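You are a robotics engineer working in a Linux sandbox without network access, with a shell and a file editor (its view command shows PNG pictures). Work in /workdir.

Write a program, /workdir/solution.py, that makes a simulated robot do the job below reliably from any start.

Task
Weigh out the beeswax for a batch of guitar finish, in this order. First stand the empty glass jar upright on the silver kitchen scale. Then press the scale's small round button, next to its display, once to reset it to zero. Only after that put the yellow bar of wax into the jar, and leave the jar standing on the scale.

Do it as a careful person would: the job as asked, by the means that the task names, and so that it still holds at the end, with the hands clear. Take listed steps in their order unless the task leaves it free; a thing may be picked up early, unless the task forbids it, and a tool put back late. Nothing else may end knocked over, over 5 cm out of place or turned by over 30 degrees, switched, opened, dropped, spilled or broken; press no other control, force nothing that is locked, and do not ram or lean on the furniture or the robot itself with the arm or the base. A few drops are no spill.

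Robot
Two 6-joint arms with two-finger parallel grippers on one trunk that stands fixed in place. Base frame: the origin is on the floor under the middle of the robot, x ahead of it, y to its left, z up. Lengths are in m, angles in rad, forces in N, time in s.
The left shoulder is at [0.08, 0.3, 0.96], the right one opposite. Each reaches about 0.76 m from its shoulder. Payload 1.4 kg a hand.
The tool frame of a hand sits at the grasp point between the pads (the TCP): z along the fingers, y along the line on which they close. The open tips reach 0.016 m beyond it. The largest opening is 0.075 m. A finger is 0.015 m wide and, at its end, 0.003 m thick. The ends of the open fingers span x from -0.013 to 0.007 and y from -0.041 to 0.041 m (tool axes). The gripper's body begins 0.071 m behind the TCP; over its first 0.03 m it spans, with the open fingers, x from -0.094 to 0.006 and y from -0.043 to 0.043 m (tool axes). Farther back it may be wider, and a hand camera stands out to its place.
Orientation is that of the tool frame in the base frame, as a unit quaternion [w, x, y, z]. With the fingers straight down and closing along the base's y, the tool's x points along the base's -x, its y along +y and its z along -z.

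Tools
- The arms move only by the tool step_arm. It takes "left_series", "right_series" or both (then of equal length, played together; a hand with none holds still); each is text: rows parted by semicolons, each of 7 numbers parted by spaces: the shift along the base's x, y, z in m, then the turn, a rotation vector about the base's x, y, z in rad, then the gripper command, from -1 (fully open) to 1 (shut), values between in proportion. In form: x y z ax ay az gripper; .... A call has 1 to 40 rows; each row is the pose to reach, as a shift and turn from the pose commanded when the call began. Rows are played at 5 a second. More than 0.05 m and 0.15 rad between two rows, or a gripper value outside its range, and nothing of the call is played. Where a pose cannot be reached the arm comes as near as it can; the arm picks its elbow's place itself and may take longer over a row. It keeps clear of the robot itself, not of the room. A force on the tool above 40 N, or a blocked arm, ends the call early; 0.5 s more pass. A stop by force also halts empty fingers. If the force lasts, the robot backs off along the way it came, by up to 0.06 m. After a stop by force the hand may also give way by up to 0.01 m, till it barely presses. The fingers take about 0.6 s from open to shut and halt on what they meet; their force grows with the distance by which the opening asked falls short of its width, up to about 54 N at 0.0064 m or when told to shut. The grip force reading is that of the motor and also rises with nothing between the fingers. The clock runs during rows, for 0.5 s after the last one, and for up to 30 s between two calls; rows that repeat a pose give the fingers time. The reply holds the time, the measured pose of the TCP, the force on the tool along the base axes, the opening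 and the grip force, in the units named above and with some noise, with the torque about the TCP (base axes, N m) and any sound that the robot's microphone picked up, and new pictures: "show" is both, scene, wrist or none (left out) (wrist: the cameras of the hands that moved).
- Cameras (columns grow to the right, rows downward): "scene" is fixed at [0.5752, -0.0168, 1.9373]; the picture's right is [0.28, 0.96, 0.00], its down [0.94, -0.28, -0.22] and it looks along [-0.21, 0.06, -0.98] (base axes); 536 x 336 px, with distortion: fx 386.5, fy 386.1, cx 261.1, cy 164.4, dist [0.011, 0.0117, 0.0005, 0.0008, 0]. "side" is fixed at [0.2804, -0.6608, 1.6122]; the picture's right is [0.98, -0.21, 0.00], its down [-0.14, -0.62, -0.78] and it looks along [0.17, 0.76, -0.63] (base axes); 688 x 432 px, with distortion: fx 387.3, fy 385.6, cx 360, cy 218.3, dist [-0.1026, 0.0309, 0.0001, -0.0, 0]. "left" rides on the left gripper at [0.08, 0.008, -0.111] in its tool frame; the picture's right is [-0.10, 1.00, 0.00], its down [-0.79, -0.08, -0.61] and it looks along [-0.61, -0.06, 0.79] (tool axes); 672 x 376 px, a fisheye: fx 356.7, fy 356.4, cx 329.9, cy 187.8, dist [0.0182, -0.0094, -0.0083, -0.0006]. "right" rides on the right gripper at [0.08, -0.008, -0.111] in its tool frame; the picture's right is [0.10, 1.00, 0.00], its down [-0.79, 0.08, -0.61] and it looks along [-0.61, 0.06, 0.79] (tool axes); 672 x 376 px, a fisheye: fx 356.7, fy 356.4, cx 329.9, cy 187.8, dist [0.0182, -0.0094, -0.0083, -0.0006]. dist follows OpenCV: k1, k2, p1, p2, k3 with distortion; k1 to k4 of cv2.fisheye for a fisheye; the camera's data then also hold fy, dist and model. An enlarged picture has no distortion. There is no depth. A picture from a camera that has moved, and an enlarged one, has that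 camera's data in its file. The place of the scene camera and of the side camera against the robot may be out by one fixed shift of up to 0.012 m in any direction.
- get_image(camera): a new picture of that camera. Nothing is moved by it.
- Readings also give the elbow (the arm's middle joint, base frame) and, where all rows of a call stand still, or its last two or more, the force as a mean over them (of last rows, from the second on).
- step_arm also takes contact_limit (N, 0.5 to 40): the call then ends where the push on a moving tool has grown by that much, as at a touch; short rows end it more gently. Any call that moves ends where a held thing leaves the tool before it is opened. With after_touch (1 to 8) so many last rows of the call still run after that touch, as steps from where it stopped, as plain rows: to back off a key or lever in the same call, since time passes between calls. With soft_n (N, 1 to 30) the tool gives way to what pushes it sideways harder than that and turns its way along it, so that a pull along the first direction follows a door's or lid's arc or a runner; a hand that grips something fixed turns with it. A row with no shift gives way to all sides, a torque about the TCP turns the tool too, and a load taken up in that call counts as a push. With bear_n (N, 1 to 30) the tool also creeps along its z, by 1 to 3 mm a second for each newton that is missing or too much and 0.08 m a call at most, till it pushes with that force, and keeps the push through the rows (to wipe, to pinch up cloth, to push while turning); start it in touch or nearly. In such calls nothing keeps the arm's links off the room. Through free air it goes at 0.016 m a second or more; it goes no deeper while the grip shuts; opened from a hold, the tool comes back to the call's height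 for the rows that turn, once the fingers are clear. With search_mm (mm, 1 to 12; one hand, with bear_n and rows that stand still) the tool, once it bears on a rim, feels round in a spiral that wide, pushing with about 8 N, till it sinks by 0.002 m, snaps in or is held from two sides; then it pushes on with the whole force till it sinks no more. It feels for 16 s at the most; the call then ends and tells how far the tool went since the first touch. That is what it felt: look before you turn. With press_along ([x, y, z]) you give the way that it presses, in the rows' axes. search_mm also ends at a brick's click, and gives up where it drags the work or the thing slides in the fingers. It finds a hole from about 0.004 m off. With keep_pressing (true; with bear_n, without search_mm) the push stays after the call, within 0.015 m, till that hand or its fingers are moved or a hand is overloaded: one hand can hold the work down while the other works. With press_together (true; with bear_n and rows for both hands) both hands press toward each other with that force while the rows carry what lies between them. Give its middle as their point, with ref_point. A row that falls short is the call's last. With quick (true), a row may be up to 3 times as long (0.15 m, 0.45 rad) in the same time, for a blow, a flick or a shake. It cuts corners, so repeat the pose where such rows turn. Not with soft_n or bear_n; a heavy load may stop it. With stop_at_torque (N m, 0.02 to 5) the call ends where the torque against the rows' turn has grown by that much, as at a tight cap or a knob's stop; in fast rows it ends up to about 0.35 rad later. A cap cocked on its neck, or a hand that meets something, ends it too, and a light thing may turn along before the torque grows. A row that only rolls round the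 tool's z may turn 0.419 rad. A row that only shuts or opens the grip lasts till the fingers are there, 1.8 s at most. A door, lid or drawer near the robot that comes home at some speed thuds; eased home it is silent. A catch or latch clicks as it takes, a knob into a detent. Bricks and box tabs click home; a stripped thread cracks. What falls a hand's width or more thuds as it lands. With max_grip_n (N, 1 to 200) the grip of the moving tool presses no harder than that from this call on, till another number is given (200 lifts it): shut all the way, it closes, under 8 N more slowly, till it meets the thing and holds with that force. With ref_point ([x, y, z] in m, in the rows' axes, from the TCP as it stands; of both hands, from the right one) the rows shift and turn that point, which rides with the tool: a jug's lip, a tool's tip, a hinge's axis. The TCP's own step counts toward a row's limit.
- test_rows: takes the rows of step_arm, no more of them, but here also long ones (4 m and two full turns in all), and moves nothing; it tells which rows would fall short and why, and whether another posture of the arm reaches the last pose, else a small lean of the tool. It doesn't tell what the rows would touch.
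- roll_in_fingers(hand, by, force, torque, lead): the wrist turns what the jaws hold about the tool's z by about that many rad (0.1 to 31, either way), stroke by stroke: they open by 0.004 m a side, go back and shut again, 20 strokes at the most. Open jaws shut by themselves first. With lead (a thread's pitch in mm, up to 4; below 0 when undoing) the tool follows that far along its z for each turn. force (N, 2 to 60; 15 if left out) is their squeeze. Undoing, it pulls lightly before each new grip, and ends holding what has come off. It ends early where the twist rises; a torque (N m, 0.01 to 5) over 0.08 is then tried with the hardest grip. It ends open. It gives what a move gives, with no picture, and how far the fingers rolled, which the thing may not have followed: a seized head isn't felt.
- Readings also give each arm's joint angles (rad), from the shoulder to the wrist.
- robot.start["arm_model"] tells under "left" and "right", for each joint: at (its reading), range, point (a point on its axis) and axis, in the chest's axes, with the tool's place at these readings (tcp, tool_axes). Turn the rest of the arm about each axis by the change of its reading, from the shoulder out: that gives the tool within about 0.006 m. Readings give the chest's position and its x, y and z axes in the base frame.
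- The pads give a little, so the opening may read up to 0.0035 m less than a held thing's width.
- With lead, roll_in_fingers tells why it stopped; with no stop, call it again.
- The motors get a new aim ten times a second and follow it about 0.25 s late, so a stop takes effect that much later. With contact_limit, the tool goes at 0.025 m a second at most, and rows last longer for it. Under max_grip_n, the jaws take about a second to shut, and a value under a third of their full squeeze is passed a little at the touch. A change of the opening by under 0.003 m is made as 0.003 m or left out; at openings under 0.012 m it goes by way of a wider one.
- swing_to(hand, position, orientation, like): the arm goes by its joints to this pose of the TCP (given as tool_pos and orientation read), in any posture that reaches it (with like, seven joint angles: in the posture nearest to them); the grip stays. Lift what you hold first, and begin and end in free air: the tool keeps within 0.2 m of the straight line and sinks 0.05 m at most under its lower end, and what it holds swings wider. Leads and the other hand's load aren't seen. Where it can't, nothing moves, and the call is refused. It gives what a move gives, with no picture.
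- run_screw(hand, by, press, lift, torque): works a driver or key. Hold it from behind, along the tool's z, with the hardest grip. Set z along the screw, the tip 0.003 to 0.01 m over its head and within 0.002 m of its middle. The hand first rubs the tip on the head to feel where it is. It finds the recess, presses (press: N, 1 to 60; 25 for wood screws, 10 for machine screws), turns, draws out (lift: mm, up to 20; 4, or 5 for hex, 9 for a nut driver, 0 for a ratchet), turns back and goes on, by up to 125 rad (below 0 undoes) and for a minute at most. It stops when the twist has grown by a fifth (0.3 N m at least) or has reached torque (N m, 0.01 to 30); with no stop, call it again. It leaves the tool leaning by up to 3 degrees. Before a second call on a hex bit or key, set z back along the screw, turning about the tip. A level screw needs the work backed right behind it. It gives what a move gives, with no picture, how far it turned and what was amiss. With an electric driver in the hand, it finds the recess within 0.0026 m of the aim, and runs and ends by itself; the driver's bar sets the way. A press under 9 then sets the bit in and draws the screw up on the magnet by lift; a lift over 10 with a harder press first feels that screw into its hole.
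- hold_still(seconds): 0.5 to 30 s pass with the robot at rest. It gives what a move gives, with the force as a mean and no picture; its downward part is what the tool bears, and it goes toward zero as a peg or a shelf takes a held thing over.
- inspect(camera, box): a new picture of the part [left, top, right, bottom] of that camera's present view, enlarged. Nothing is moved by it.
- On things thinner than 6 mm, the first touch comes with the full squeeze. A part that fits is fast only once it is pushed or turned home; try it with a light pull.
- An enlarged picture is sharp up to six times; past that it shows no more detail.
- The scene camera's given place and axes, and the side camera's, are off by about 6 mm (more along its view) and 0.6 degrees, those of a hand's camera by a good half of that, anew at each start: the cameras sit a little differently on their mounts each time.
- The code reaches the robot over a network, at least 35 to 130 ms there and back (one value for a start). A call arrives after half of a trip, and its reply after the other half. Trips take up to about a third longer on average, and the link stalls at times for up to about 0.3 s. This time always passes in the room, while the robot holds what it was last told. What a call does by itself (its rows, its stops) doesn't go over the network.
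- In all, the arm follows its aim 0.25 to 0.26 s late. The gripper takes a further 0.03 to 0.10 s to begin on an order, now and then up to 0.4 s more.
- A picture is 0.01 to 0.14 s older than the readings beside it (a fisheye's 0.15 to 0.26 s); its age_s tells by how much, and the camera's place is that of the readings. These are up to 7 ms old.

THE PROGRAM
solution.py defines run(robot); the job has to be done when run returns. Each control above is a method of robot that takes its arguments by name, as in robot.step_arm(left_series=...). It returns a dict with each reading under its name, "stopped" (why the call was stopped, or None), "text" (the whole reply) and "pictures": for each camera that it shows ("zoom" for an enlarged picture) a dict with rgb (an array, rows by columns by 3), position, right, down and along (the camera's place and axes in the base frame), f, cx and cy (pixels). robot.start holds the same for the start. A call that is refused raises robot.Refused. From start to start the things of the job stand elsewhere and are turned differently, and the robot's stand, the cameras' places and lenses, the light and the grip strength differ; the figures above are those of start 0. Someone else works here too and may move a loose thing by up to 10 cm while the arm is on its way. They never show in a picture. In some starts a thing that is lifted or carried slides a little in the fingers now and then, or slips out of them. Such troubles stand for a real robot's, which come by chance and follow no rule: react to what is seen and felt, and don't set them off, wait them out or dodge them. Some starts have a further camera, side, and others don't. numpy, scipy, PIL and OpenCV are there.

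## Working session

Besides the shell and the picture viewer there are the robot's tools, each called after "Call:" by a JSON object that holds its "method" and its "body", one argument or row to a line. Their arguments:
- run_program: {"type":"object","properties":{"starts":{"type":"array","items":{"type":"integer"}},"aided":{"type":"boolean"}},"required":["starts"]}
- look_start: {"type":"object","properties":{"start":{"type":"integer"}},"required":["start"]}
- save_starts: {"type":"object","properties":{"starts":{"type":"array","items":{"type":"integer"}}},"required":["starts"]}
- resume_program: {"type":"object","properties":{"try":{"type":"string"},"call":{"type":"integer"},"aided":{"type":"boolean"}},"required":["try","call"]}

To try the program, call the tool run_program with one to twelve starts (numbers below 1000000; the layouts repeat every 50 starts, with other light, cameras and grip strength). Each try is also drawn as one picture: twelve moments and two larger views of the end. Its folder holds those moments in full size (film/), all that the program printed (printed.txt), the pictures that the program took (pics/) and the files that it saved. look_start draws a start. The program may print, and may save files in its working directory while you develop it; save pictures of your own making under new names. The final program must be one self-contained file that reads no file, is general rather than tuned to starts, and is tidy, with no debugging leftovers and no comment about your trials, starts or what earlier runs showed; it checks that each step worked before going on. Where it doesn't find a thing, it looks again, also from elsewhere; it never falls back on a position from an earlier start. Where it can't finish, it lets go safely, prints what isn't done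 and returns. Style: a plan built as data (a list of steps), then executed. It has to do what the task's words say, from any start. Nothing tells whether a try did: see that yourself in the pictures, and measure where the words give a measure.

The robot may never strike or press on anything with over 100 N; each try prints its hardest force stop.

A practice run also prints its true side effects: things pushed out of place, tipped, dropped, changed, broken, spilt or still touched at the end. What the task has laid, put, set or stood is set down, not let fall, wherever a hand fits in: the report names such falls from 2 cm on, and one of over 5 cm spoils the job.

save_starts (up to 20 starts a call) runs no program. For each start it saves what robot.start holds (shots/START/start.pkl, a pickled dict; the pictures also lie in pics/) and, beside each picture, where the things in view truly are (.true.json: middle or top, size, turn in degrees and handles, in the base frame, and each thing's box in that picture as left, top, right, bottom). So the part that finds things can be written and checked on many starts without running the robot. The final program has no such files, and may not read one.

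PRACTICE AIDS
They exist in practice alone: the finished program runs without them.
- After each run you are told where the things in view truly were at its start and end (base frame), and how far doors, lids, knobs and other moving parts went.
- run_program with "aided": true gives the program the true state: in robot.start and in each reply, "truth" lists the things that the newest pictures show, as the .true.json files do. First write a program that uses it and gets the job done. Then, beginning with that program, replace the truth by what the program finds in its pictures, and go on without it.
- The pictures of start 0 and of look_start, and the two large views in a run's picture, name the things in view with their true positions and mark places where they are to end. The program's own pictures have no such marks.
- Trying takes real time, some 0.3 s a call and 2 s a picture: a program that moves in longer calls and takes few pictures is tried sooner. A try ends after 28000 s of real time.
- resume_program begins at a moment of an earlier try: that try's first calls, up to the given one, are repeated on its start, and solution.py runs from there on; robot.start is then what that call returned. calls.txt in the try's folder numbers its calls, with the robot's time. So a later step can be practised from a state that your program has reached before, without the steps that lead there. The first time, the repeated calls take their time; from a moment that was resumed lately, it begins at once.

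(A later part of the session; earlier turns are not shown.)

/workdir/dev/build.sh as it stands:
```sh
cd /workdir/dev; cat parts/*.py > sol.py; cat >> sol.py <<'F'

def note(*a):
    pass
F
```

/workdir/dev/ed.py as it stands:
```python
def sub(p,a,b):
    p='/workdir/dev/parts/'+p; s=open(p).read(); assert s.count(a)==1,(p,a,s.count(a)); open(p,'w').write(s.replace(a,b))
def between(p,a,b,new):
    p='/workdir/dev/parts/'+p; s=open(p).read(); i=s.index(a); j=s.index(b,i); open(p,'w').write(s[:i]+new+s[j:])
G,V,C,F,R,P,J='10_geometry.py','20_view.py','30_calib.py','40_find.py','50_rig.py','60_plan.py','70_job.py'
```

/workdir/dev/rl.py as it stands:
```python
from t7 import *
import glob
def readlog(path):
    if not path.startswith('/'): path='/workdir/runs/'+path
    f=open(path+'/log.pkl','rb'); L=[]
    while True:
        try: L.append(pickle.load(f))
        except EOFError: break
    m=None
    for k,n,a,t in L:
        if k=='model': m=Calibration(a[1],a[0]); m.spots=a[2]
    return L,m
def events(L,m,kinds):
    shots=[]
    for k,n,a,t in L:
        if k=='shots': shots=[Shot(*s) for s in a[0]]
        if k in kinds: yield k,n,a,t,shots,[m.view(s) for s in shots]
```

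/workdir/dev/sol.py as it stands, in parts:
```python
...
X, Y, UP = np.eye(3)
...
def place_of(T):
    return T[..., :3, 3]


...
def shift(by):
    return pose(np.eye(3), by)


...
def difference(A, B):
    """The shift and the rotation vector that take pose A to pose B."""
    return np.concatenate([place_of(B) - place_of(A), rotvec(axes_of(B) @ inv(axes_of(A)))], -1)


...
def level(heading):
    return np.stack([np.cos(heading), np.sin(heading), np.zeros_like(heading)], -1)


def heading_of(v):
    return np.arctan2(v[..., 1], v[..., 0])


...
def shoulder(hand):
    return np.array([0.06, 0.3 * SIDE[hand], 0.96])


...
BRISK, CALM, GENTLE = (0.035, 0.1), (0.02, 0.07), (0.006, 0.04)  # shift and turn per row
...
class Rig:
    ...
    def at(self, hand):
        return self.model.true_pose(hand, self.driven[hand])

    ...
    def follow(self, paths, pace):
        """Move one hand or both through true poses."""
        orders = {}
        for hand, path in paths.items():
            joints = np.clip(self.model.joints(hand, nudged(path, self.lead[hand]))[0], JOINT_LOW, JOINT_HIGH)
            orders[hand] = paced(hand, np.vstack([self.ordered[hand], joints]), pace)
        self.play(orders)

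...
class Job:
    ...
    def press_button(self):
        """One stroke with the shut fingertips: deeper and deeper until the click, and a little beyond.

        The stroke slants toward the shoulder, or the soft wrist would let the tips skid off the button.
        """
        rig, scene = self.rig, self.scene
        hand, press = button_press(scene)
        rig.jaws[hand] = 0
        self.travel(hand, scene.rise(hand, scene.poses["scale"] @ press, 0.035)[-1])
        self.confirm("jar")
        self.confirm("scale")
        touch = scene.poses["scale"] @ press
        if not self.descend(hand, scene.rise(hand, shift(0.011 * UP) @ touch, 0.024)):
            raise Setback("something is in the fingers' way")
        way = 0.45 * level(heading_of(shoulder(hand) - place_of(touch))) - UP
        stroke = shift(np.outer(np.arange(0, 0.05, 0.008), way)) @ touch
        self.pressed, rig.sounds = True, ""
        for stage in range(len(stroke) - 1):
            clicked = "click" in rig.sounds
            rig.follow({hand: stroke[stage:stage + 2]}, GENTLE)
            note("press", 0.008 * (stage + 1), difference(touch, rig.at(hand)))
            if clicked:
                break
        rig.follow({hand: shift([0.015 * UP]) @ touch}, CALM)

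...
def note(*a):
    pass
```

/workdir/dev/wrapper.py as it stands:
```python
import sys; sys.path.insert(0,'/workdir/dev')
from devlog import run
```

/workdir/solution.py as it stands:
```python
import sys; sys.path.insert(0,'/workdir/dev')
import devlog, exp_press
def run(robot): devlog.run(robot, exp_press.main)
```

Call:
{"method": "run_program", "body": {
  "starts": [114,264,214,172,161,165],
  "aided": true
}}

```text
start 114: the program ran to its end; ended at 193 s after 156 calls; force stops 0; side effects: none; picture: runs/023_start114/film.png
truly, at the start (base frame, m): brush jar middle [0.552, 0.167, 0.955], turned -51.0 degrees; kitchen scale middle [0.668, -0.021, 0.909], turned -88.0 degrees; kitchen scale tare button middle [0.584, -0.079, 0.919], slid to -0.0 (shut 0.0, open 0.002); beeswax bar middle [0.445, -0.208, 0.912], turned -155.0 degrees; pencil middle [0.73, 0.257, 0.904], turned -82.0 degrees
truly, at the end (base frame, m): brush jar middle [0.552, 0.167, 0.955], turned -51.0 degrees; kitchen scale middle [0.668, -0.021, 0.909], turned -88.0 degrees; kitchen scale tare button middle [0.584, -0.079, 0.919], slid to -0.0 (shut 0.0, open 0.002); beeswax bar middle [0.445, -0.208, 0.912], turned -155.0 degrees
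truly, parts that move: kitchen scale tare button slides from 0 (shut) to 2 (open) mm: -0 at the start, -0 to 2 on the way, -0 at the end
s0.45 d0.022   2.1  -9.4 b2.0 Fz3.6 click|
s0.65 d0.022   3.5 -15.0 b2.0 Fz3.6 click|
s0.85 d0.022  -0.8 -15.0 b2.0 Fz4.1 click|
s0.45 d0.03  12.8 -16.5 b1.4 Fz4.8 click|
s0.65 d0.03   3.9 -16.5 b2.0 Fz5.5 click|
s0.85 d0.03  -0.5 -15.2 b2.0 Fz4.7 click|

start 264: the program ran to its end; ended at 191 s after 163 calls; force stops 0; side effects: none; picture: runs/023_start264/film.png
truly, at the start (base frame, m): brush jar middle [0.552, 0.167, 0.955], turned -51.0 degrees; kitchen scale middle [0.668, -0.021, 0.909], turned -88.0 degrees; kitchen scale tare button middle [0.584, -0.079, 0.919], slid to -0.0 (shut 0.0, open 0.002); beeswax bar middle [0.445, -0.208, 0.912], turned -155.0 degrees; pencil middle [0.73, 0.257, 0.904], turned -82.0 degrees
truly, at the end (base frame, m): brush jar middle [0.552, 0.167, 0.955], turned -51.0 degrees; kitchen scale middle [0.668, -0.021, 0.909], turned -88.0 degrees; kitchen scale tare button middle [0.584, -0.079, 0.919], slid to -0.0 (shut 0.0, open 0.002); beeswax bar middle [0.445, -0.208, 0.912], turned -155.0 degrees
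truly, parts that move: kitchen scale tare button slides from 0 (shut) to 2 (open) mm: -0 at the start, -0 to 2 on the way, -0 at the end
s0.45 d0.022   2.2 -14.2 b1.4 Fz3.8 click|
s0.65 d0.022   3.0 -12.9 b2.0 Fz4.7 click|
s0.85 d0.022   0.3 -14.2 b2.0 Fz5.4 click|
s0.45 d0.03   5.2 -12.3 b2.0 Fz5.0 click|
s0.65 d0.03   5.1 -15.5 b2.0 Fz5.8 click|
s0.85 d0.03  -1.1 -15.6 b2.0 Fz4.5 click|

start 214: the program ran to its end; ended at 190 s after 153 calls; force stops 0; side effects: none; picture: runs/023_start214/film.png
truly, at the start (base frame, m): brush jar middle [0.552, 0.167, 0.955], turned -51.0 degrees; kitchen scale middle [0.668, -0.021, 0.909], turned -88.0 degrees; kitchen scale tare button middle [0.584, -0.079, 0.919], slid to -0.0 (shut 0.0, open 0.002); beeswax bar middle [0.445, -0.208, 0.912], turned -155.0 degrees; pencil middle [0.73, 0.257, 0.904], turned -82.0 degrees
truly, at the end (base frame, m): brush jar middle [0.552, 0.167, 0.955], turned -51.0 degrees; kitchen scale middle [0.668, -0.021, 0.909], turned -88.0 degrees; kitchen scale tare button middle [0.584, -0.079, 0.919], slid to -0.0 (shut 0.0, open 0.002); beeswax bar middle [0.445, -0.208, 0.912], turned -155.0 degrees
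truly, parts that move: kitchen scale tare button slides from 0 (shut) to 2 (open) mm: -0 at the start, -0 to 2 on the way, -0 at the end
s0.45 d0.022   7.7 -14.9 b2.0 Fz4.5 click|
s0.65 d0.022   5.0 -13.0 b2.0 Fz3.6 click|
s0.85 d0.022   0.2 -14.9 b2.0 Fz3.7 click|
s0.45 d0.03  12.3 -14.2 b0.9 Fz3.8 click|
s0.65 d0.03   5.0 -15.8 b2.0 Fz4.8 click|
s0.85 d0.03  -0.3 -16.8 b2.0 Fz4.7 click|

start 172: the program ran to its end; ended at 181 s after 160 calls; force stops 0; side effects: none; picture: runs/023_start172/film.png
truly, at the start (base frame, m): brush jar middle [0.579, 0.342, 0.955], turned 50.0 degrees; kitchen scale middle [0.552, 0.073, 0.909], turned -92.0 degrees; kitchen scale tare button middle [0.464, 0.021, 0.919], slid to -0.0 (shut 0.0, open 0.002); beeswax bar middle [0.481, -0.196, 0.912], turned -55.0 degrees; pencil middle [0.73, 0.257, 0.904], turned -82.0 degrees
truly, at the end (base frame, m): brush jar middle [0.579, 0.342, 0.955], turned 50.0 degrees; kitchen scale middle [0.552, 0.073, 0.909], turned -92.0 degrees; kitchen scale tare button middle [0.464, 0.021, 0.919], slid to -0.0 (shut 0.0, open 0.002); beeswax bar middle [0.481, -0.196, 0.912], turned -55.0 degrees
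truly, parts that move: kitchen scale tare button slides from 0 (shut) to 2 (open) mm: -0 at the start, -0 to 2 on the way, -0 at the end
s0.45 d0.022  -0.3  -9.9 b2.0 Fz6.9 click|
s0.65 d0.022  -0.9 -13.5 b2.0 Fz7.0 click|
s0.85 d0.022  -1.9  -9.9 b1.5 Fz4.9 click|
s0.45 d0.03  -1.2 -12.1 b2.0 Fz11.1 click|
s0.65 d0.03  -2.6 -11.9 b2.0 Fz7.6 click|
s0.85 d0.03  -1.9 -13.4 b2.0 Fz5.7 click|

start 161: the program ran to its end; ended at 188 s after 157 calls; force stops 0; side effects: none; picture: runs/023_start161/film.png
truly, at the start (base frame, m): brush jar middle [0.508, 0.128, 0.955], turned -56.0 degrees; kitchen scale middle [0.53, -0.141, 0.909], turned -110.0 degrees; kitchen scale tare button middle [0.43, -0.163, 0.919], slid to -0.0 (shut 0.0, open 0.002); beeswax bar middle [0.544, -0.37, 0.912], turned -180.0 degrees; try square middle [0.762, 0.433, 0.908], turned -88.0 degrees; eraser middle [0.75, 0.3, 0.906], turned -70.0 degrees; pencil middle [0.73, 0.157, 0.904], turned -82.0 degrees
truly, at the end (base frame, m): brush jar middle [0.475, 0.176, 0.955], turned -54.0 degrees; kitchen scale middle [0.53, -0.141, 0.909], turned -110.0 degrees; kitchen scale tare button middle [0.43, -0.163, 0.919], slid to -0.0 (shut 0.0, open 0.002); beeswax bar middle [0.544, -0.37, 0.912], turned -180.0 degrees
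truly, parts that move: kitchen scale tare button slides from 0 (shut) to 2 (open) mm: -0 at the start, -0 to 2 on the way, -0 at the end
s0.45 d0.022  -0.9 -15.8 b2.0 Fz10.0 click|
s0.65 d0.022  -0.7 -13.3 b2.0 Fz9.8 click|
s0.85 d0.022   0.1 -11.9 b2.0 Fz8.8 click|
s0.45 d0.03  -0.6 -14.5 b2.0 Fz14.9 click|
s0.65 d0.03  -0.6 -14.4 b2.0 Fz13.2 click|
s0.85 d0.03  -0.4 -16.0 b2.0 Fz11.6 click|

start 165: the program ran to its end; ended at 176 s after 155 calls; force stops 0; side effects: none; picture: runs/023_start165/film.png
truly, at the start (base frame, m): brush jar middle [0.635, 0.254, 0.955], turned -43.0 degrees; kitchen scale middle [0.575, 0.028, 0.909], turned -113.0 degrees; kitchen scale tare button middle [0.474, 0.011, 0.919], slid to -0.0 (shut 0.0, open 0.002); beeswax bar middle [0.713, -0.2, 0.912], turned -125.0 degrees; pencil middle [0.78, 0.207, 0.904], turned -82.0 degrees; try square middle [0.812, 0.483, 0.908], turned -88.0 degrees; eraser middle [0.8, 0.35, 0.906], turned -70.0 degrees
truly, at the end (base frame, m): brush jar middle [0.635, 0.254, 0.955], turned -43.0 degrees; kitchen scale middle [0.613, -0.042, 0.909], turned -112.0 degrees; kitchen scale tare button middle [0.513, -0.061, 0.919], slid to -0.0 (shut 0.0, open 0.002); beeswax bar middle [0.713, -0.2, 0.912], turned -125.0 degrees
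truly, parts that move: kitchen scale tare button slides from 0 (shut) to 2 (open) mm: -0 at the start, -0 to -0 on the way, -0 at the end
s0.45 d0.022  -5.7 -31.2 b-0.0 Fz3.9 |
s0.65 d0.022  -7.7 -32.2 b-0.0 Fz3.4 |
s0.85 d0.022  -7.6 -30.9 b-0.0 Fz3.5 |
s0.45 d0.03  -5.6 -33.9 b-0.0 Fz5.0 |
s0.65 d0.03  -6.9 -32.5 b-0.0 Fz4.1 |
s0.85 d0.03 -15.9 -29.3 b-0.0 Fz2.6 |
```

```bash
cd /workdir/dev; cat r7.py; python r7.py 023; python r7.py 022; python - <<'E'
import cv2,numpy as np
cv2.imwrite('/tmp/t.png',np.vstack([cv2.imread(f'/workdir/runs/023_start{s}/tiles.png') for s in (114,264,214,172,161)]))
E
```

```text
from rl import *
L,m=readlog(sys.argv[1]); last={}; hands={}
for k,n,a,t in L:
    if k=='call': hands={h:(np.array(a[0][h+'_tool_pos'])*1000).round() for h in SIDE}
    for name,v in t.items():
        if 'centre' not in v: continue
        c=np.array(v['centre'])
        if name in last and norm((c-last[name])[:2])>0.01 and abs(c[2]-last[name][2])<.0015 and round(v['foot_top_z'][0],3) in (.9,.918): print(n,k,name,last[name]*1000,c*1000,'hands',prev,'->',hands)
        last[name]=c
    prev=handsTraceback (most recent call last):
  File "/workdir/dev/r7.py", line 2, in <module>
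    L,m=readlog(sys.argv[1]); last={}; hands={}
        ~~~~~~~^^^^^^^^^^^^^
  File "/workdir/dev/rl.py", line 5, in readlog
    f=open(path+'/log.pkl','rb'); L=[]
FileNotFoundError: [Errno 2] No such file or directory: '/workdir/runs/023/log.pkl'
Traceback (most recent call last):
  File "/workdir/dev/r7.py", line 2, in <module>
    L,m=readlog(sys.argv[1]); last={}; hands={}
        ~~~~~~~^^^^^^^^^^^^^
  File "/workdir/dev/rl.py", line 5, in readlog
    f=open(path+'/log.pkl','rb'); L=[]
FileNotFoundError: [Errno 2] No such file or directory: '/workdir/runs/022/log.pkl'
```

View /tmp/t.png

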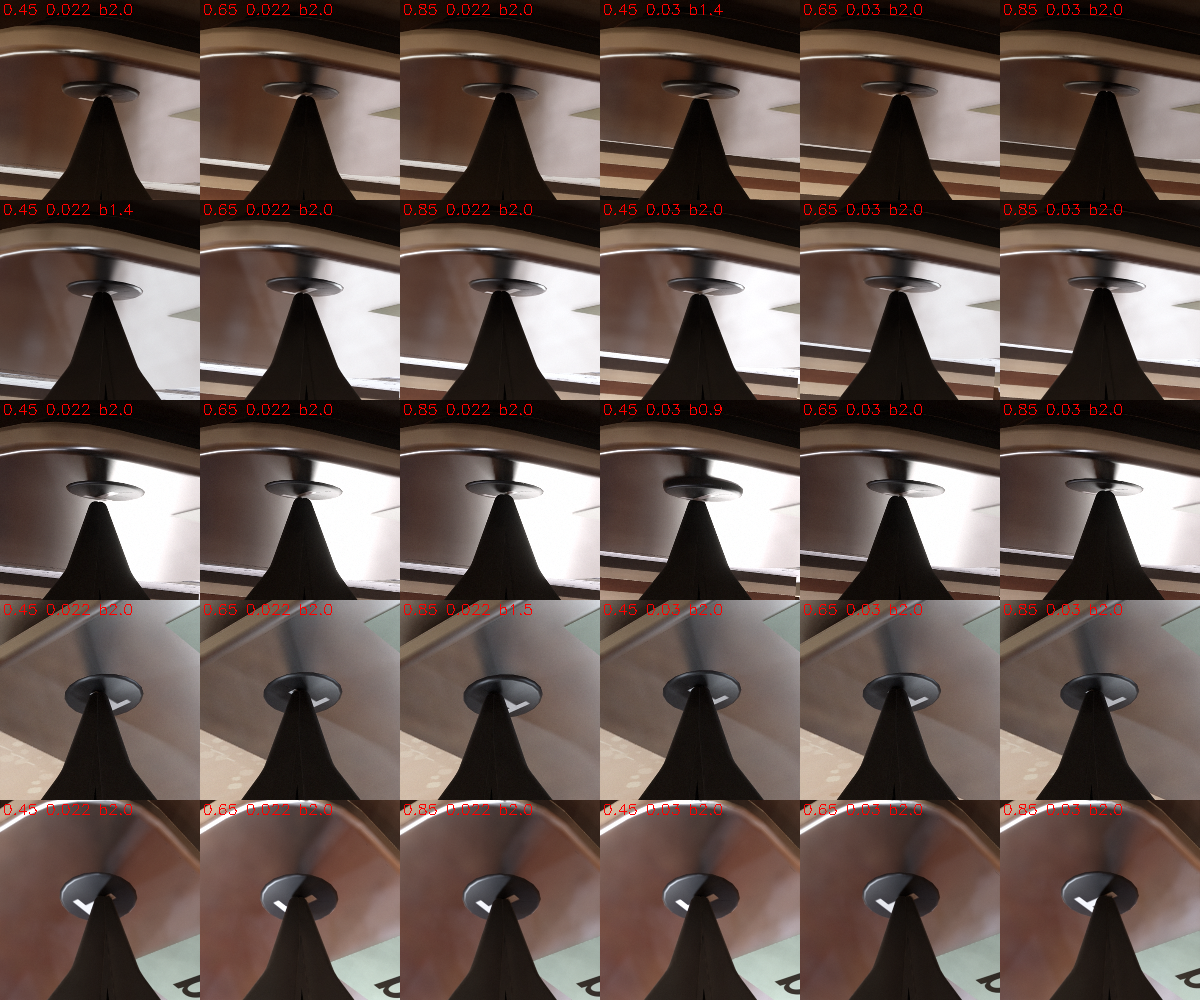

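```bash
cd /workdir/dev; cat > /tmp/e.py <<'E'
import sys; sys.path.insert(0,'/workdir/dev')
from ed import *
sub(J,'''One stroke with the shut fingertips: deeper and deeper until the click, and a little beyond.

        The stroke slants toward the shoulder, or the soft wrist would let the tips skid off the button.''',
'''One stroke with the shut fingertips, ordered deeper and deeper until the click.

        The stroke slants back under the hand, or the soft wrist would let the tips skid off the button.''')
sub(J,'''        way = 0.45 * level(heading_of(shoulder(hand) - place_of(touch))) - UP
        stroke = shift(np.outer(np.arange(0, 0.05, 0.008), way)) @ touch
        self.pressed, rig.sounds = True, ""
        for stage in range(len(stroke) - 1):
            clicked = "click" in rig.sounds
            rig.follow({hand: stroke[stage:stage + 2]}, GENTLE)
            note("press", 0.008 * (stage + 1), difference(touch, rig.at(hand)))
            if clicked:
                break
''','''        way = np.append(-1.1 * touch[:2, 2], -1)
        self.pressed, rig.sounds = True, ""
        for depths in ([0, 0.024], [0.036], [0.048]):
            rig.follow({hand: shift(np.outer(depths, way)) @ touch}, GENTLE)
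            note("press", depths[-1], difference(touch, rig.at(hand)))
            if "click" in rig.sounds:
                break
''')
E
python /tmp/e.py; sh build.sh; for s in 165 161; do python r7.py 023_start$s; done; for r in ../runs/022_*; do echo $r; python r7.py ${r#../runs/}; done; grep -n "call" ../runs/023_start165/log.txt | sed -n 26,34p | cut -c1-200
```

```text
87 call kitchen scale [579.  20. 909.] [613. -42. 909.] hands {'left': array([470.,  11., 979.]), 'right': array([ 268., -278., 1169.])} -> {'left': array([470.,   8., 978.]), 'right': array([ 268., -278., 1169.])}
28 call brush jar [508. 128. 955.] [475. 176. 955.] hands {'left': array([ 519.,  229., 1103.]), 'right': array([ 520., -232., 1102.])} -> {'left': array([ 447.,  180., 1086.]), 'right': array([ 450., -180., 1086.])}
../runs/022_start114
../runs/022_start160
32 call brush jar [484. 204. 955.] [546. 146. 955.] hands {'left': array([ 449.,  181., 1086.]), 'right': array([ 450., -181., 1086.])} -> {'left': array([ 402.,  200., 1091.]), 'right': array([ 401., -201., 1091.])}
../runs/022_start161
../runs/022_start163
../runs/022_start164
../runs/022_start165
../runs/022_start166
../runs/022_start171
../runs/022_start172
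../runs/022_start177
28 call brush jar [497. 233. 955.] [455. 196. 955.] hands {'left': array([ 521.,  231., 1102.]), 'right': array([ 518., -230., 1102.])} -> {'left': array([ 448.,  182., 1085.]), 'right': array([ 448., -181., 1086.])}
../runs/022_start214
187 call brush jar [639. -26. 973.] [703. -24. 973.] hands {'left': array([ 267.,  280., 1176.]), 'right': array([ 570.,  -88., 1083.])} -> {'left': array([ 267.,  280., 1176.]), 'right': array([ 269., -277., 1165.])}
../runs/022_start264
29:[60] call t=54.0 l n1 [ 260.3  283.1 1171.9] dq[-17.8   6.7   2.5   0.9 -14.2 -16.3] F[-0.1  1.9 -1.8] w75.0 g0.1 r n1 [ 268.2 -277.8 1169.1] dq[-2.4  4.1  5.9 -7.3  4.8  6.5] F[-0.5 -0.2 -3.8] w75
30:[61] call t=55.0 l n2 [ 260.3  283.  1171.9] dq[-16.9   6.6   2.5   0.7 -13.6 -15.7] F[-0.4  1.2 -2.6] w75.0 g0.1 r n2 [ 268.2 -277.8 1169.1] dq[-2.4  4.1  5.9 -7.3  4.8  6.5] F[-0.9 -0.5 -3.3] w75
51:[86] call t=67.4 l n12 [469.5  10.7 979.2] dq[ -3.9 -16.9  19.1  -8.2   3.8  -1.3] F[-8.9  6.4 -4.5] w0.0 g40.8   
53:[87] call t=68.1 l n1 [469.7   7.5 977.8] dq[ -3.  -16.1  18.5 -10.3   5.2   0.3] F[-5.4  5.3 -2.5] w0.0 g39.9   
55:[88] call t=69.1 l n2 [470.3   6.7 968.4] dq[ -2.6 -11.2   0.4   2.9   5.4   0.6] F[ 2.2 -0.6  1.6] w0.0 g40.3   
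57:[89] call t=69.9 l n1 [469.4   6.3 965. ] dq[ -3.5 -10.6   3.6   0.9   1.1   0.7] F[-1.2  0.7  1.4] w0.0 g40.4   
59:[90] call t=70.8 l n2 [469.9   6.2 952.6] dq[-4.3 -9.6  3.7 -0.1  0.8  0.1] F[ 2.  -0.8  2.3] w0.0 g40.5   
61:[91] call t=72.6 l n6 [464.6   8.8 921.4] dq[-3.5 -4.9 -8.4 -1.9 -0.1  0.3] F[ 6.2 -4.4  3.9] w0.0 g40.6   
62:[93] call t=73.6 l n2 [468.8   7.2 956.4] dq[ -4.7 -21.3  24.7 -14.2  -0.2  -0.8] F[-9.6  6.5 -3.6] w0.0 g40.7   Traceback (most recent call last):
  File "/workdir/dev/r7.py", line 8, in <module>
    if name in last and norm((c-last[name])[:2])>0.01 and abs(c[2]-last[name][2])<.0015 and round(v['foot_top_z'][0],3) in (.9,.918): print(n,k,name,last[name]*1000,c*1000,'hands',prev,'->',hands)
                                                                                                  ~^^^^^^^^^^^^^^
KeyError: 'foot_top_z'
```

```bash
cd /workdir/dev; cp wrapper.py ../solution.py; rm -rf ../runs/01[0-9]_*/pics ../runs/023_*/pics; df -h /workdir | tail -1
```

```text
/dev/vda        252G   34G   48G  42% /
```

Call:
{"method": "run_program", "body": {
  "starts": [314,172,150,151,152,153,154,155,156,157,158,159],
  "aided": true
}}

```text
start 314: the program ran to its end; ended at 246 s after 343 calls; force stops 0; side effects: none; picture: runs/024_start314/film.png
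truly, at the start (base frame, m): brush jar middle [0.552, 0.167, 0.955], turned -51.0 degrees; kitchen scale middle [0.668, -0.021, 0.909], turned -88.0 degrees; kitchen scale tare button middle [0.584, -0.079, 0.919], slid to -0.0 (shut 0.0, open 0.002); beeswax bar middle [0.445, -0.208, 0.912], turned -155.0 degrees; pencil middle [0.73, 0.257, 0.904], turned -82.0 degrees
truly, at the end (base frame, m): brush jar middle [0.639, -0.029, 0.973], turned -97.0 degrees; kitchen scale middle [0.668, -0.021, 0.909], turned -88.0 degrees; kitchen scale tare button middle [0.584, -0.079, 0.919], slid to -0.0 (shut 0.0, open 0.002); beeswax bar middle [0.633, -0.029, 0.957], turned -178.0 degrees
truly, parts that move: kitchen scale tare button slides from 0 (shut) to 2 (open) mm: -0 at the start, -0 to 2 on the way, -0 at the end
Done: the jar stands on the zeroed scale, with the wax in it.

start 172: the program ran to its end; ended at 355 s after 505 calls; force stops 0; side effects: none; picture: runs/024_start172/film.png
truly, at the start (base frame, m): brush jar middle [0.579, 0.342, 0.955], turned 50.0 degrees; kitchen scale middle [0.552, 0.073, 0.909], turned -92.0 degrees; kitchen scale tare button middle [0.464, 0.021, 0.919], slid to -0.0 (shut 0.0, open 0.002); beeswax bar middle [0.481, -0.196, 0.912], turned -55.0 degrees; pencil middle [0.73, 0.257, 0.904], turned -82.0 degrees
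truly, at the end (base frame, m): brush jar middle [0.542, 0.069, 0.973], turned 34.0 degrees; kitchen scale middle [0.552, 0.073, 0.909], turned -92.0 degrees; kitchen scale tare button middle [0.464, 0.021, 0.919], slid to -0.0 (shut 0.0, open 0.002); beeswax bar middle [0.544, 0.072, 0.957], turned 76.0 degrees
truly, parts that move: kitchen scale tare button slides from 0 (shut) to 2 (open) mm: -0 at the start, -0 to 2 on the way, -0 at the end
Setback (stand the jar on the scale): the jar has been moved
Setback (lower the wax into the jar): stopped in row 6 (right hand): the held thing left the tool; the commanded pose is now the measured one
Done: the jar stands on the zeroed scale, with the wax in it.

start 150: the program ran to its end; ended at 248 s after 370 calls; force stops 0; side effects: none; picture: runs/024_start150/film.png
truly, at the start (base frame, m): brush jar middle [0.494, 0.294, 0.955], turned 92.0 degrees; kitchen scale middle [0.544, -0.006, 0.909], turned -105.0 degrees; kitchen scale tare button middle [0.447, -0.036, 0.919], slid to -0.0 (shut 0.0, open 0.002); beeswax bar middle [0.48, -0.313, 0.912], turned -92.0 degrees; pencil middle [0.68, 0.207, 0.904], turned -82.0 degrees; try square middle [0.712, 0.483, 0.908], turned -88.0 degrees; eraser middle [0.7, 0.35, 0.906], turned -70.0 degrees
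truly, at the end (base frame, m): brush jar middle [0.537, -0.01, 0.973], turned 75.0 degrees; kitchen scale middle [0.544, -0.006, 0.909], turned -105.0 degrees; kitchen scale tare button middle [0.447, -0.036, 0.919], slid to -0.0 (shut 0.0, open 0.002); beeswax bar middle [0.538, -0.008, 0.957], turned 81.0 degrees
truly, parts that move: kitchen scale tare button slides from 0 (shut) to 2 (open) mm: -0 at the start, -0 to 2 on the way, -0 at the end
Setback (stand the jar on the scale): the jar has been moved
Done: the jar stands on the zeroed scale, with the wax in it.

start 151: the program ran to its end; ended at 263 s after 332 calls; force stops 0; side effects: none; picture: runs/024_start151/film.png
truly, at the start (base frame, m): brush jar middle [0.53, 0.27, 0.955], turned 108.0 degrees; kitchen scale middle [0.543, -0.14, 0.909], turned -113.0 degrees; kitchen scale tare button middle [0.442, -0.157, 0.919], slid to -0.0 (shut 0.0, open 0.002); beeswax bar middle [0.487, -0.304, 0.912], turned 176.0 degrees; try square middle [0.662, 0.433, 0.908], turned -88.0 degrees; eraser middle [0.65, 0.3, 0.906], turned -70.0 degrees; pencil middle [0.63, 0.157, 0.904], turned -82.0 degrees
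truly, at the end (base frame, m): brush jar middle [0.536, -0.14, 0.973], turned 80.0 degrees; kitchen scale middle [0.543, -0.14, 0.909], turned -113.0 degrees; kitchen scale tare button middle [0.442, -0.157, 0.919], slid to -0.0 (shut 0.0, open 0.002); beeswax bar middle [0.536, -0.139, 0.957], turned 169.0 degrees
truly, parts that move: kitchen scale tare button slides from 0 (shut) to 2 (open) mm: -0 at the start, -0 to 2 on the way, -0 at the end; bevel locking knob turns from 0 (shut) to 120 (open) degrees: 0 at the start, 0 to 0 on the way, 0 at the end
Done: the jar stands on the zeroed scale, with the wax in it.

start 152: the program ran to its end; ended at 274 s after 361 calls; force stops 0; side effects: none; picture: runs/024_start152/film.png
truly, at the start (base frame, m): brush jar middle [0.379, 0.192, 0.955], turned 19.0 degrees; kitchen scale middle [0.475, -0.049, 0.909], turned -95.0 degrees; kitchen scale tare button middle [0.384, -0.096, 0.919], slid to -0.0 (shut 0.0, open 0.002); beeswax bar middle [0.37, -0.27, 0.912], turned 177.0 degrees; pencil middle [0.63, 0.207, 0.904], turned -82.0 degrees; eraser middle [0.65, 0.35, 0.906], turned -70.0 degrees; try square middle [0.662, 0.483, 0.908], turned -88.0 degrees
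truly, at the end (base frame, m): brush jar middle [0.474, -0.05, 0.973], turned 19.0 degrees; kitchen scale middle [0.475, -0.049, 0.909], turned -95.0 degrees; kitchen scale tare button middle [0.384, -0.096, 0.919], slid to -0.0 (shut 0.0, open 0.002); beeswax bar middle [0.472, -0.051, 0.957], turned 171.0 degrees
truly, parts that move: kitchen scale tare button slides from 0 (shut) to 2 (open) mm: -0 at the start, -0 to 2 on the way, -0 at the end
Setback (stand the jar on the scale): the jar has been moved
Done: the jar stands on the zeroed scale, with the wax in it.

start 153: the program ran to its end; ended at 264 s after 362 calls; force stops 0; side effects: none; picture: runs/024_start153/film.png
truly, at the start (base frame, m): brush jar middle [0.573, 0.175, 0.955], turned 106.0 degrees; kitchen scale middle [0.62, -0.05, 0.909], turned -90.0 degrees; kitchen scale tare button middle [0.534, -0.105, 0.919], slid to -0.0 (shut 0.0, open 0.002); beeswax bar middle [0.634, -0.214, 0.912], turned 66.0 degrees; try square middle [0.762, 0.433, 0.908], turned -88.0 degrees; pencil middle [0.73, 0.157, 0.904], turned -82.0 degrees; eraser middle [0.75, 0.3, 0.906], turned -70.0 degrees
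truly, at the end (base frame, m): brush jar middle [0.591, -0.063, 0.973], turned 84.0 degrees; kitchen scale middle [0.62, -0.05, 0.909], turned -90.0 degrees; kitchen scale tare button middle [0.534, -0.105, 0.919], slid to -0.0 (shut 0.0, open 0.002); beeswax bar middle [0.59, -0.064, 0.957], turned 32.0 degrees
truly, parts that move: kitchen scale tare button slides from 0 (shut) to 2 (open) mm: -0 at the start, -0 to 2 on the way, -0 at the end
Done: the jar stands on the zeroed scale, with the wax in it.

start 154: the program ran to its end; ended at 274 s after 375 calls; force stops 0; side effects: none; picture: runs/024_start154/film.png
truly, at the start (base frame, m): brush jar middle [0.532, 0.189, 0.955], turned -167.0 degrees; kitchen scale middle [0.596, -0.085, 0.909], turned -79.0 degrees; kitchen scale tare button middle [0.522, -0.155, 0.919], slid to -0.0 (shut 0.0, open 0.002); beeswax bar middle [0.444, -0.294, 0.912], turned -59.0 degrees; try square middle [0.712, 0.433, 0.908], turned -88.0 degrees; eraser middle [0.7, 0.3, 0.906], turned -70.0 degrees; pencil middle [0.68, 0.157, 0.904], turned -82.0 degrees
truly, at the end (base frame, m): brush jar middle [0.58, -0.091, 0.973], turned 164.0 degrees; kitchen scale middle [0.596, -0.085, 0.909], turned -79.0 degrees; kitchen scale tare button middle [0.522, -0.155, 0.919], slid to -0.0 (shut 0.0, open 0.002); beeswax bar middle [0.587, -0.087, 0.957], turned -139.0 degrees
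truly, parts that move: kitchen scale tare button slides from 0 (shut) to 2 (open) mm: -0 at the start, -0 to 2 on the way, -0 at the end; bevel locking knob turns from 0 (shut) to 120 (open) degrees: 0 at the start, 0 to 0 on the way, 0 at the end
Setback (stand the wax on end): something is in the fingers' way
Done: the jar stands on the zeroed scale, with the wax in it.

start 155: the program ran to its end; ended at 251 s after 341 calls; force stops 0; side effects: none; picture: runs/024_start155/film.png
truly, at the start (base frame, m): brush jar middle [0.374, 0.236, 0.955], turned -35.0 degrees; kitchen scale middle [0.441, -0.061, 0.909], turned -57.0 degrees; kitchen scale tare button middle [0.399, -0.154, 0.919], slid to -0.0 (shut 0.0, open 0.002); beeswax bar middle [0.497, -0.352, 0.912], turned -135.0 degrees; try square middle [0.662, 0.433, 0.908], turned -88.0 degrees; eraser middle [0.65, 0.3, 0.906], turned -70.0 degrees; pencil middle [0.63, 0.157, 0.904], turned -82.0 degrees
truly, at the end (base frame, m): brush jar middle [0.441, -0.06, 0.973], turned -49.0 degrees; kitchen scale middle [0.441, -0.061, 0.909], turned -57.0 degrees; kitchen scale tare button middle [0.399, -0.154, 0.919], slid to -0.0 (shut 0.0, open 0.002); beeswax bar middle [0.441, -0.059, 0.957], turned 136.0 degrees
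truly, parts that move: kitchen scale tare button slides from 0 (shut) to 2 (open) mm: -0 at the start, -0 to 2 on the way, -0 at the end
Done: the jar stands on the zeroed scale, with the wax in it.

start 156: the program ran to its end; ended at 245 s after 345 calls; force stops 0; side effects: none; picture: runs/024_start156/film.png
truly, at the start (base frame, m): brush jar middle [0.65, 0.232, 0.955], turned 24.0 degrees; kitchen scale middle [0.6, -0.067, 0.909], turned -103.0 degrees; kitchen scale tare button middle [0.504, -0.101, 0.919], slid to -0.0 (shut 0.0, open 0.002); beeswax bar middle [0.539, -0.307, 0.912], turned 49.0 degrees; try square middle [0.762, 0.433, 0.908], turned -88.0 degrees; eraser middle [0.75, 0.3, 0.906], turned -70.0 degrees; pencil middle [0.73, 0.157, 0.904], turned -82.0 degrees
truly, at the end (base frame, m): brush jar middle [0.585, -0.07, 0.973], turned 12.0 degrees; kitchen scale middle [0.6, -0.067, 0.909], turned -103.0 degrees; kitchen scale tare button middle [0.504, -0.101, 0.919], slid to -0.0 (shut 0.0, open 0.002); beeswax bar middle [0.587, -0.067, 0.957], turned -123.0 degrees
truly, parts that move: kitchen scale tare button slides from 0 (shut) to 2 (open) mm: -0 at the start, -0 to 2 on the way, -0 at the end; bevel tongue turns from 0 (shut) to 175 (open) degrees: 9 at the start, 9 to 9 on the way, 9 at the end
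Done: the jar stands on the zeroed scale, with the wax in it.

start 157: the program ran to its end; ended at 242 s after 336 calls; force stops 0; side effects: none; picture: runs/024_start157/film.png
truly, at the start (base frame, m): brush jar middle [0.561, 0.352, 0.955], turned 47.0 degrees; kitchen scale middle [0.458, 0.047, 0.909], turned -49.0 degrees; kitchen scale tare button middle [0.43, -0.051, 0.919], slid to -0.0 (shut 0.0, open 0.002); beeswax bar middle [0.641, -0.147, 0.912], turned -16.0 degrees; pencil middle [0.68, 0.257, 0.904], turned -82.0 degrees; eraser middle [0.7, 0.4, 0.906], turned -70.0 degrees; try square middle [0.712, 0.533, 0.908], turned -88.0 degrees
truly, at the end (base frame, m): brush jar middle [0.46, 0.047, 0.973], turned 47.0 degrees; kitchen scale middle [0.458, 0.047, 0.909], turned -48.0 degrees; kitchen scale tare button middle [0.43, -0.051, 0.919], slid to -0.0 (shut 0.0, open 0.002); beeswax bar middle [0.46, 0.048, 0.957], turned -103.0 degrees
truly, parts that move: kitchen scale tare button slides from 0 (shut) to 2 (open) mm: -0 at the start, -0 to 2 on the way, -0 at the end
Done: the jar stands on the zeroed scale, with the wax in it.

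start 158: the program ran to its end; ended at 289 s after 349 calls; force stops 0; side effects: none; picture: runs/024_start158/film.png
truly, at the start (base frame, m): brush jar middle [0.424, 0.194, 0.955], turned -76.0 degrees; kitchen scale middle [0.609, -0.08, 0.909], turned -96.0 degrees; kitchen scale tare button middle [0.517, -0.125, 0.919], slid to -0.0 (shut 0.0, open 0.002); beeswax bar middle [0.559, -0.372, 0.912], turned 141.0 degrees; try square middle [0.712, 0.433, 0.908], turned -88.0 degrees; eraser middle [0.7, 0.3, 0.906], turned -70.0 degrees; pencil middle [0.68, 0.157, 0.904], turned -82.0 degrees
truly, at the end (base frame, m): brush jar middle [0.598, -0.083, 0.973], turned -90.0 degrees; kitchen scale middle [0.609, -0.08, 0.909], turned -96.0 degrees; kitchen scale tare button middle [0.517, -0.125, 0.919], slid to -0.0 (shut 0.0, open 0.002); beeswax bar middle [0.605, -0.081, 0.957], turned 1.0 degrees
truly, parts that move: kitchen scale tare button slides from 0 (shut) to 2 (open) mm: -0 at the start, -0 to 2 on the way, -0 at the end; bevel locking knob turns from 0 (shut) to 120 (open) degrees: 0 at the start, 0 to 0 on the way, 0 at the end; bevel tongue turns from 0 (shut) to 175 (open) degrees: 9 at the start, 9 to 9 on the way, 9 at the end
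Done: the jar stands on the zeroed scale, with the wax in it.

start 159: the program ran to its end; ended at 274 s after 397 calls; force stops 0; side effects: none; picture: runs/024_start159/film.png
truly, at the start (base frame, m): brush jar middle [0.507, 0.163, 0.955], turned 75.0 degrees; kitchen scale middle [0.611, -0.179, 0.909], turned -88.0 degrees; kitchen scale tare button middle [0.527, -0.238, 0.919], slid to -0.0 (shut 0.0, open 0.002); beeswax bar middle [0.562, -0.319, 0.912], turned 6.0 degrees; try square middle [0.762, 0.333, 0.908], turned -88.0 degrees
truly, at the end (base frame, m): brush jar middle [0.606, -0.18, 0.973], turned 77.0 degrees; kitchen scale middle [0.611, -0.179, 0.909], turned -88.0 degrees; kitchen scale tare button middle [0.527, -0.238, 0.919], slid to -0.0 (shut 0.0, open 0.002); beeswax bar middle [0.612, -0.178, 0.957], turned -166.0 degrees
truly, parts that move: kitchen scale tare button slides from 0 (shut) to 2 (open) mm: -0 at the start, -0 to 2 on the way, -0 at the end
Setback (stand the wax on end): stopped in row 1 (right hand): the held thing left the tool; the commanded pose is now the measured one
Done: the jar stands on the zeroed scale, with the wax in it.
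```

```bash
cd /workdir/dev; python r13.py 024; grep -c "'click'" ../runs/024_*/log.txt; grep -H "heard" ../runs/024_*/log.txt | grep -v "'click'" | cut -c1-260; cat sb.sh; sh sb.sh 024_start154 14 4; sh sb.sh 024_start172 8 14
```

```text
024_start150   r lean 0.54 rel   -12 reach 0.46 |  -0.6  0.6 -16.2 b2.0*
024_start151   r lean 0.59 rel    -9 reach 0.40 |  -2.8  0.5 -15.9 b2.0*
024_start152   r lean 0.52 rel    -2 reach 0.38 |  -1.0  1.0 -13.1 b2.0*
024_start153   r lean 0.72 rel    14 reach 0.50 |  -2.1 -0.9 -15.7 b2.0*
024_start154   r lean 0.66 rel    15 reach 0.48 |  -3.1 -1.3 -15.3 b2.0*
024_start155   r lean 0.49 rel    31 reach 0.37 |  -1.1 -1.3 -16.4 b2.0*
024_start156   r lean 0.56 rel    -2 reach 0.48 |  -0.0 -0.0 -13.8 b2.0*
024_start157   r lean 0.49 rel    21 reach 0.44 |  -0.6 -2.0 -14.4 b2.0*
024_start158   r lean 0.63 rel    10 reach 0.49 |  -0.9 -0.5 -12.8 b2.0*
024_start159   r lean 0.58 rel    13 reach 0.47 |  -1.3 -2.3 -16.1 b2.0*
024_start172   r lean 0.58 rel     5 reach 0.51 |  -1.0 -0.3 -14.0 b2.0*
024_start314   r lean 0.75 rel     3 reach 0.56 |   0.5 -1.2 -15.7 b2.0*
../runs/024_start150/log.txt:1
../runs/024_start151/log.txt:1
../runs/024_start152/log.txt:1
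../runs/024_start153/log.txt:1
../runs/024_start154/log.txt:1
../runs/024_start155/log.txt:1
../runs/024_start156/log.txt:1
../runs/024_start157/log.txt:1
../runs/024_start158/log.txt:1
../runs/024_start159/log.txt:1
../runs/024_start172/log.txt:1
../runs/024_start314/log.txt:1
# usage: sb.sh run before after
grep -v "shots\|route\|edges\|\] wax \|follow " /workdir/runs/$1/log.txt | sed 's/dq\[[^]]*\] //g; s/  */ /g' | grep -B${2:-12} -A${3:-6} "setback" | cut -c1-190
[216] settle [ 1.1 0.1 1.6 -0.2 -0.3 -0.1]
[217] call t=152.8 r n4 [ 443.9 -274.3 938.3] F[-1.5 -0.6 5.9] w72.5 g0.0 
[217] settle [ -4.7 -0.4 -14.6 0.7 2.1 0.3]
[218] call t=153.7 r n2 [ 444.8 -275.1 937.4] F[-0.2 1.1 8. ] w72.5 g0.0 
[218] settle [ -5.6 0.1 -13.6 0.8 2.9 0.6]
[219] call t=154.5 r n1 [ 444.8 -274.6 936.6] F[-1.2 0. 8. ] w72.5 g0.1 
[219] settle [ -5.6 -0.1 -12.8 0.7 2.8 0.5]
[220] call t=155.2 r n1 [ 444.8 -275.5 936.9] F[-1.4 1.3 6.3] w72.5 g0.1 
[220] settle [ -5.5 -0.4 -13.1 0.7 2.7 0.3]
[221] call t=156.0 r n1 [ 444.6 -275.3 936.9] F[2.1 2.3 6.8] w72.5 g0.1 
[221] settle [ -5.3 -0.9 -12.9 0.2 3. 0.1]
[222] call t=156.7 r n1 [ 444.6 -275.4 937. ] F[2.5 2. 5.9] w72.5 g0.0 
[222] settle [ -5.3 -0.9 -13. 0.2 2.9 0.1]
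[223] call t=157.5 r n1 [ 444.6 -275.4 936.9] F[2.4 2. 5.2] w72.5 g0.2 
[223] setback something is in the fingers' way
[224] call t=164.0 r n30 [ 444. -276.7 1083.1] F[-3. -2.9 -4.1] w72.5 g0.1 
[225] call t=169.0 r n22 [ 264.5 -277.6 1182. ] F[1.2 1.4 5.1] w72.5 g0.1 
[225] settle [-0.6 -0.7 0.5 0.7 0.1 -0.1]
[226] call t=169.8 r n1 [ 263.3 -278.4 1182. ] F[-0.3 2.7 -1.5] w72.5 g0.0 swing 
[104] spot jar 0.015 ok at [576.7 343. 955. ] moved [-2.8 -0.3 0. 0. 0. 0. ] up 0.0 | err [54.7 -1. 0. ] tilt 0 foot [0.9, 1.01]
[105] call t=71.1 l n2 [ 564.4 374.2 1048.8] F[12.2 0.4 5.3] w30.4 g0.1 
[105] settle [-1.5 0.9 5.7 0.1 -1. 0.5]
[106] call t=71.9 l n1 [ 563.4 373.9 1050.9] F[6.6 0. 3.8] w30.4 g0.1 
[106] settle [-0.5 1.2 3.8 0.2 -0.5 0.1]
[110] spot jar 0.015 NO at [590.2 328. 955. ] moved [ 13.5 -15. 0. 0. 0. 0. ] up 0.0 | err [ 77.2 -16. 0. ] tilt 0 foot [0.9, 1.01]
[114] spot jar 0.12 ok at [512.7 345.5 955. ] moved [-64. 2.5 0. 0. 0. 0. ] up 0.0 | err [-0.3 1.5 0. ] tilt 0 foot [0.9, 1.01]
[117] spot jar 0.015 ok at [513.2 346. 955. ] moved [0.5 0.5 0. 0. 0. 0. ] up 0.0 | err [0.2 2. 0. ] tilt 0 foot [0.9, 1.01]
[117] setback the jar has been moved
[118] call t=75.9 l n9 [ 562.1 373.7 1094.7] F[-6.5 -0.3 -4.4] w30.4 g0.1 
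[119] call t=78.5 l n10 [ 259.4 283.1 1183.6] F[ 0.8 2.1 -2.7] w30.4 g0.1 
[119] settle [-1.2 -1.6 0.7 0.3 0. -0.5]
[120] call t=79.3 l n1 [ 259.5 283.1 1183.6] F[ 0.7 0.8 -0.2] w30.4 g0.0 swing 
[124] spot scale 0.015 ok at [552.3 72.8 918. ] moved [ 0.5 -0.8 0. 0. 0. -0.1] up 0.0 | err [ 0.3 -0.2 9. ] tilt 0 foot [0.9, 0.918]
[128] spot jar 0.015 ok at [513.2 346. 955. ] moved [0. 0. 0. 0. 0. 0.] up 0.0 | err [0.2 2. 0. ] tilt 0 foot [0.9, 1.01]
[132] spot wax 0.015 ok at [ 480.7 -196.5 912.5] moved [-0.2 -0. -0. 0. -0. 0.2] up 0.0 | err [-0.3 -0.5 0.5] tilt 0 foot [0.9, 0.925]
[136] inside []
[136] step stand the jar on the scale
[136] carry left cost 4.5 w 0.006
[137] call t=84.3 l n8 [ 509.4 311.2 1106.9] F[-9.3 1.1 -6.8] w30.4 g0.1 
[137] settle [ 1.6 -1.5 -2.3 -0. 0.8 -0.1]
[140] spot jar 0.015 ok at [513. 346.3 955. ] moved [-0.2 0.3 0. 0. 0. 0. ] up 0.0 | err [0. 2.3 0. ] tilt 0 foot [0.9, 1.01]
[141] call t=85.8 l n2 [ 511.6 310. 1048.3] F[7.5 0.6 3.2] w30.4 g0.1 
--
[331] settle [ 2. 0.5 8.5 0.4 -1.2 -0. ]
[332] call t=225.2 r n1 [ 552.1 -199.8 1000.9] F[-3.3 -1.2 -3.1] w24.3 g30.4 
[332] settle [ 1.5 0.4 5.5 0.4 -1.1 0.1]
[333] call t=225.9 r n1 [ 552.6 -199.7 1002. ] F[-0.8 0.1 -2.1] w24.3 g29.9 
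[333] settle [ 1. 0.1 4.4 0.3 -0.9 0.1]
[337] held wax ok at [ 548.4 -200.3 967.4] moved [-0.5 0.1 -0.9 -0.1 0.1 -0. ] up 1.2 | err [ 0.4 -0.3 1.4] tilt 90 foot [0.931, 1.002]
[337] goal [545.3 70.7 981. ] (8.6, 0.0)
[338] call t=228.9 r n16 [ 569.2 -119.7 1073.9] F[ 0.2 0.2 -0.1] w0.0 g39.8 stopped in row 6 (right hand): the held thing left the tool; the commanded pose is now the measured one {'stopped 
[338] setback stopped in row 6 (right hand): the held thing left the tool; the commanded pose is now the measured one
[339] call t=230.3 r n4 [ 569.2 -119.7 1073.9] F[0.3 0.1 0.2] w0.0 g39.4 {'max_grip_n': 35} 
[340] call t=231.9 r n4 [ 569.2 -119.8 1073.9] F[ 0.2 -0.1 0.2] w44.5 g0.1 {'max_grip_n': 35} 
[341] call t=232.7 r n1 [ 569.1 -120.1 1073.8] F[-2.2 -1.6 -2.9] w44.5 g0.1 
[342] call t=235.5 r n11 [ 266.7 -278.9 1162.1] F[-0.1 2.8 -2.9] w44.5 g0.1 
[342] settle [-2.2 -1.4 2.4 -0. -0.3 -0.1]
[343] call t=236.2 r n1 [ 266.3 -280. 1162.1] F[ 0.5 2.1 -1.5] w44.5 g0.1 swing 
[347] spot scale 0.015 ok at [552.5 73.8 918. ] moved [0.2 0.8 0. 0. 0. 0.1] up 0.0 | err [0.5 0.8 9. ] tilt 0 foot [0.9, 0.918]
[351] spot jar 0.015 ok at [542.7 69.5 973. ] moved [0. 0.3 0. 0. 0. 0. ] up 0.0 | err [0.7 0.5 0. ] tilt 0 foot [0.918, 1.028]
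[355] spot wax 0.015 ok at [598.6 -97.2 912.5] moved [ 29.7 21.4 -22.5 -83.4 33.8 -2.5] up 0.0 | err [ 0.6 -0.2 0.5] tilt 0 foot [0.9, 0.925]
[359] inside []
[363] display (Counter({'0': 3}),)
[363] step stand the wax on end
[363] carry right cost 2.8 w 0.045
[364] call t=244.8 r n12 [ 593. -111.8 1014.5] F[-9.3 -1.4 -3.7] w72.6 g0.1 
```

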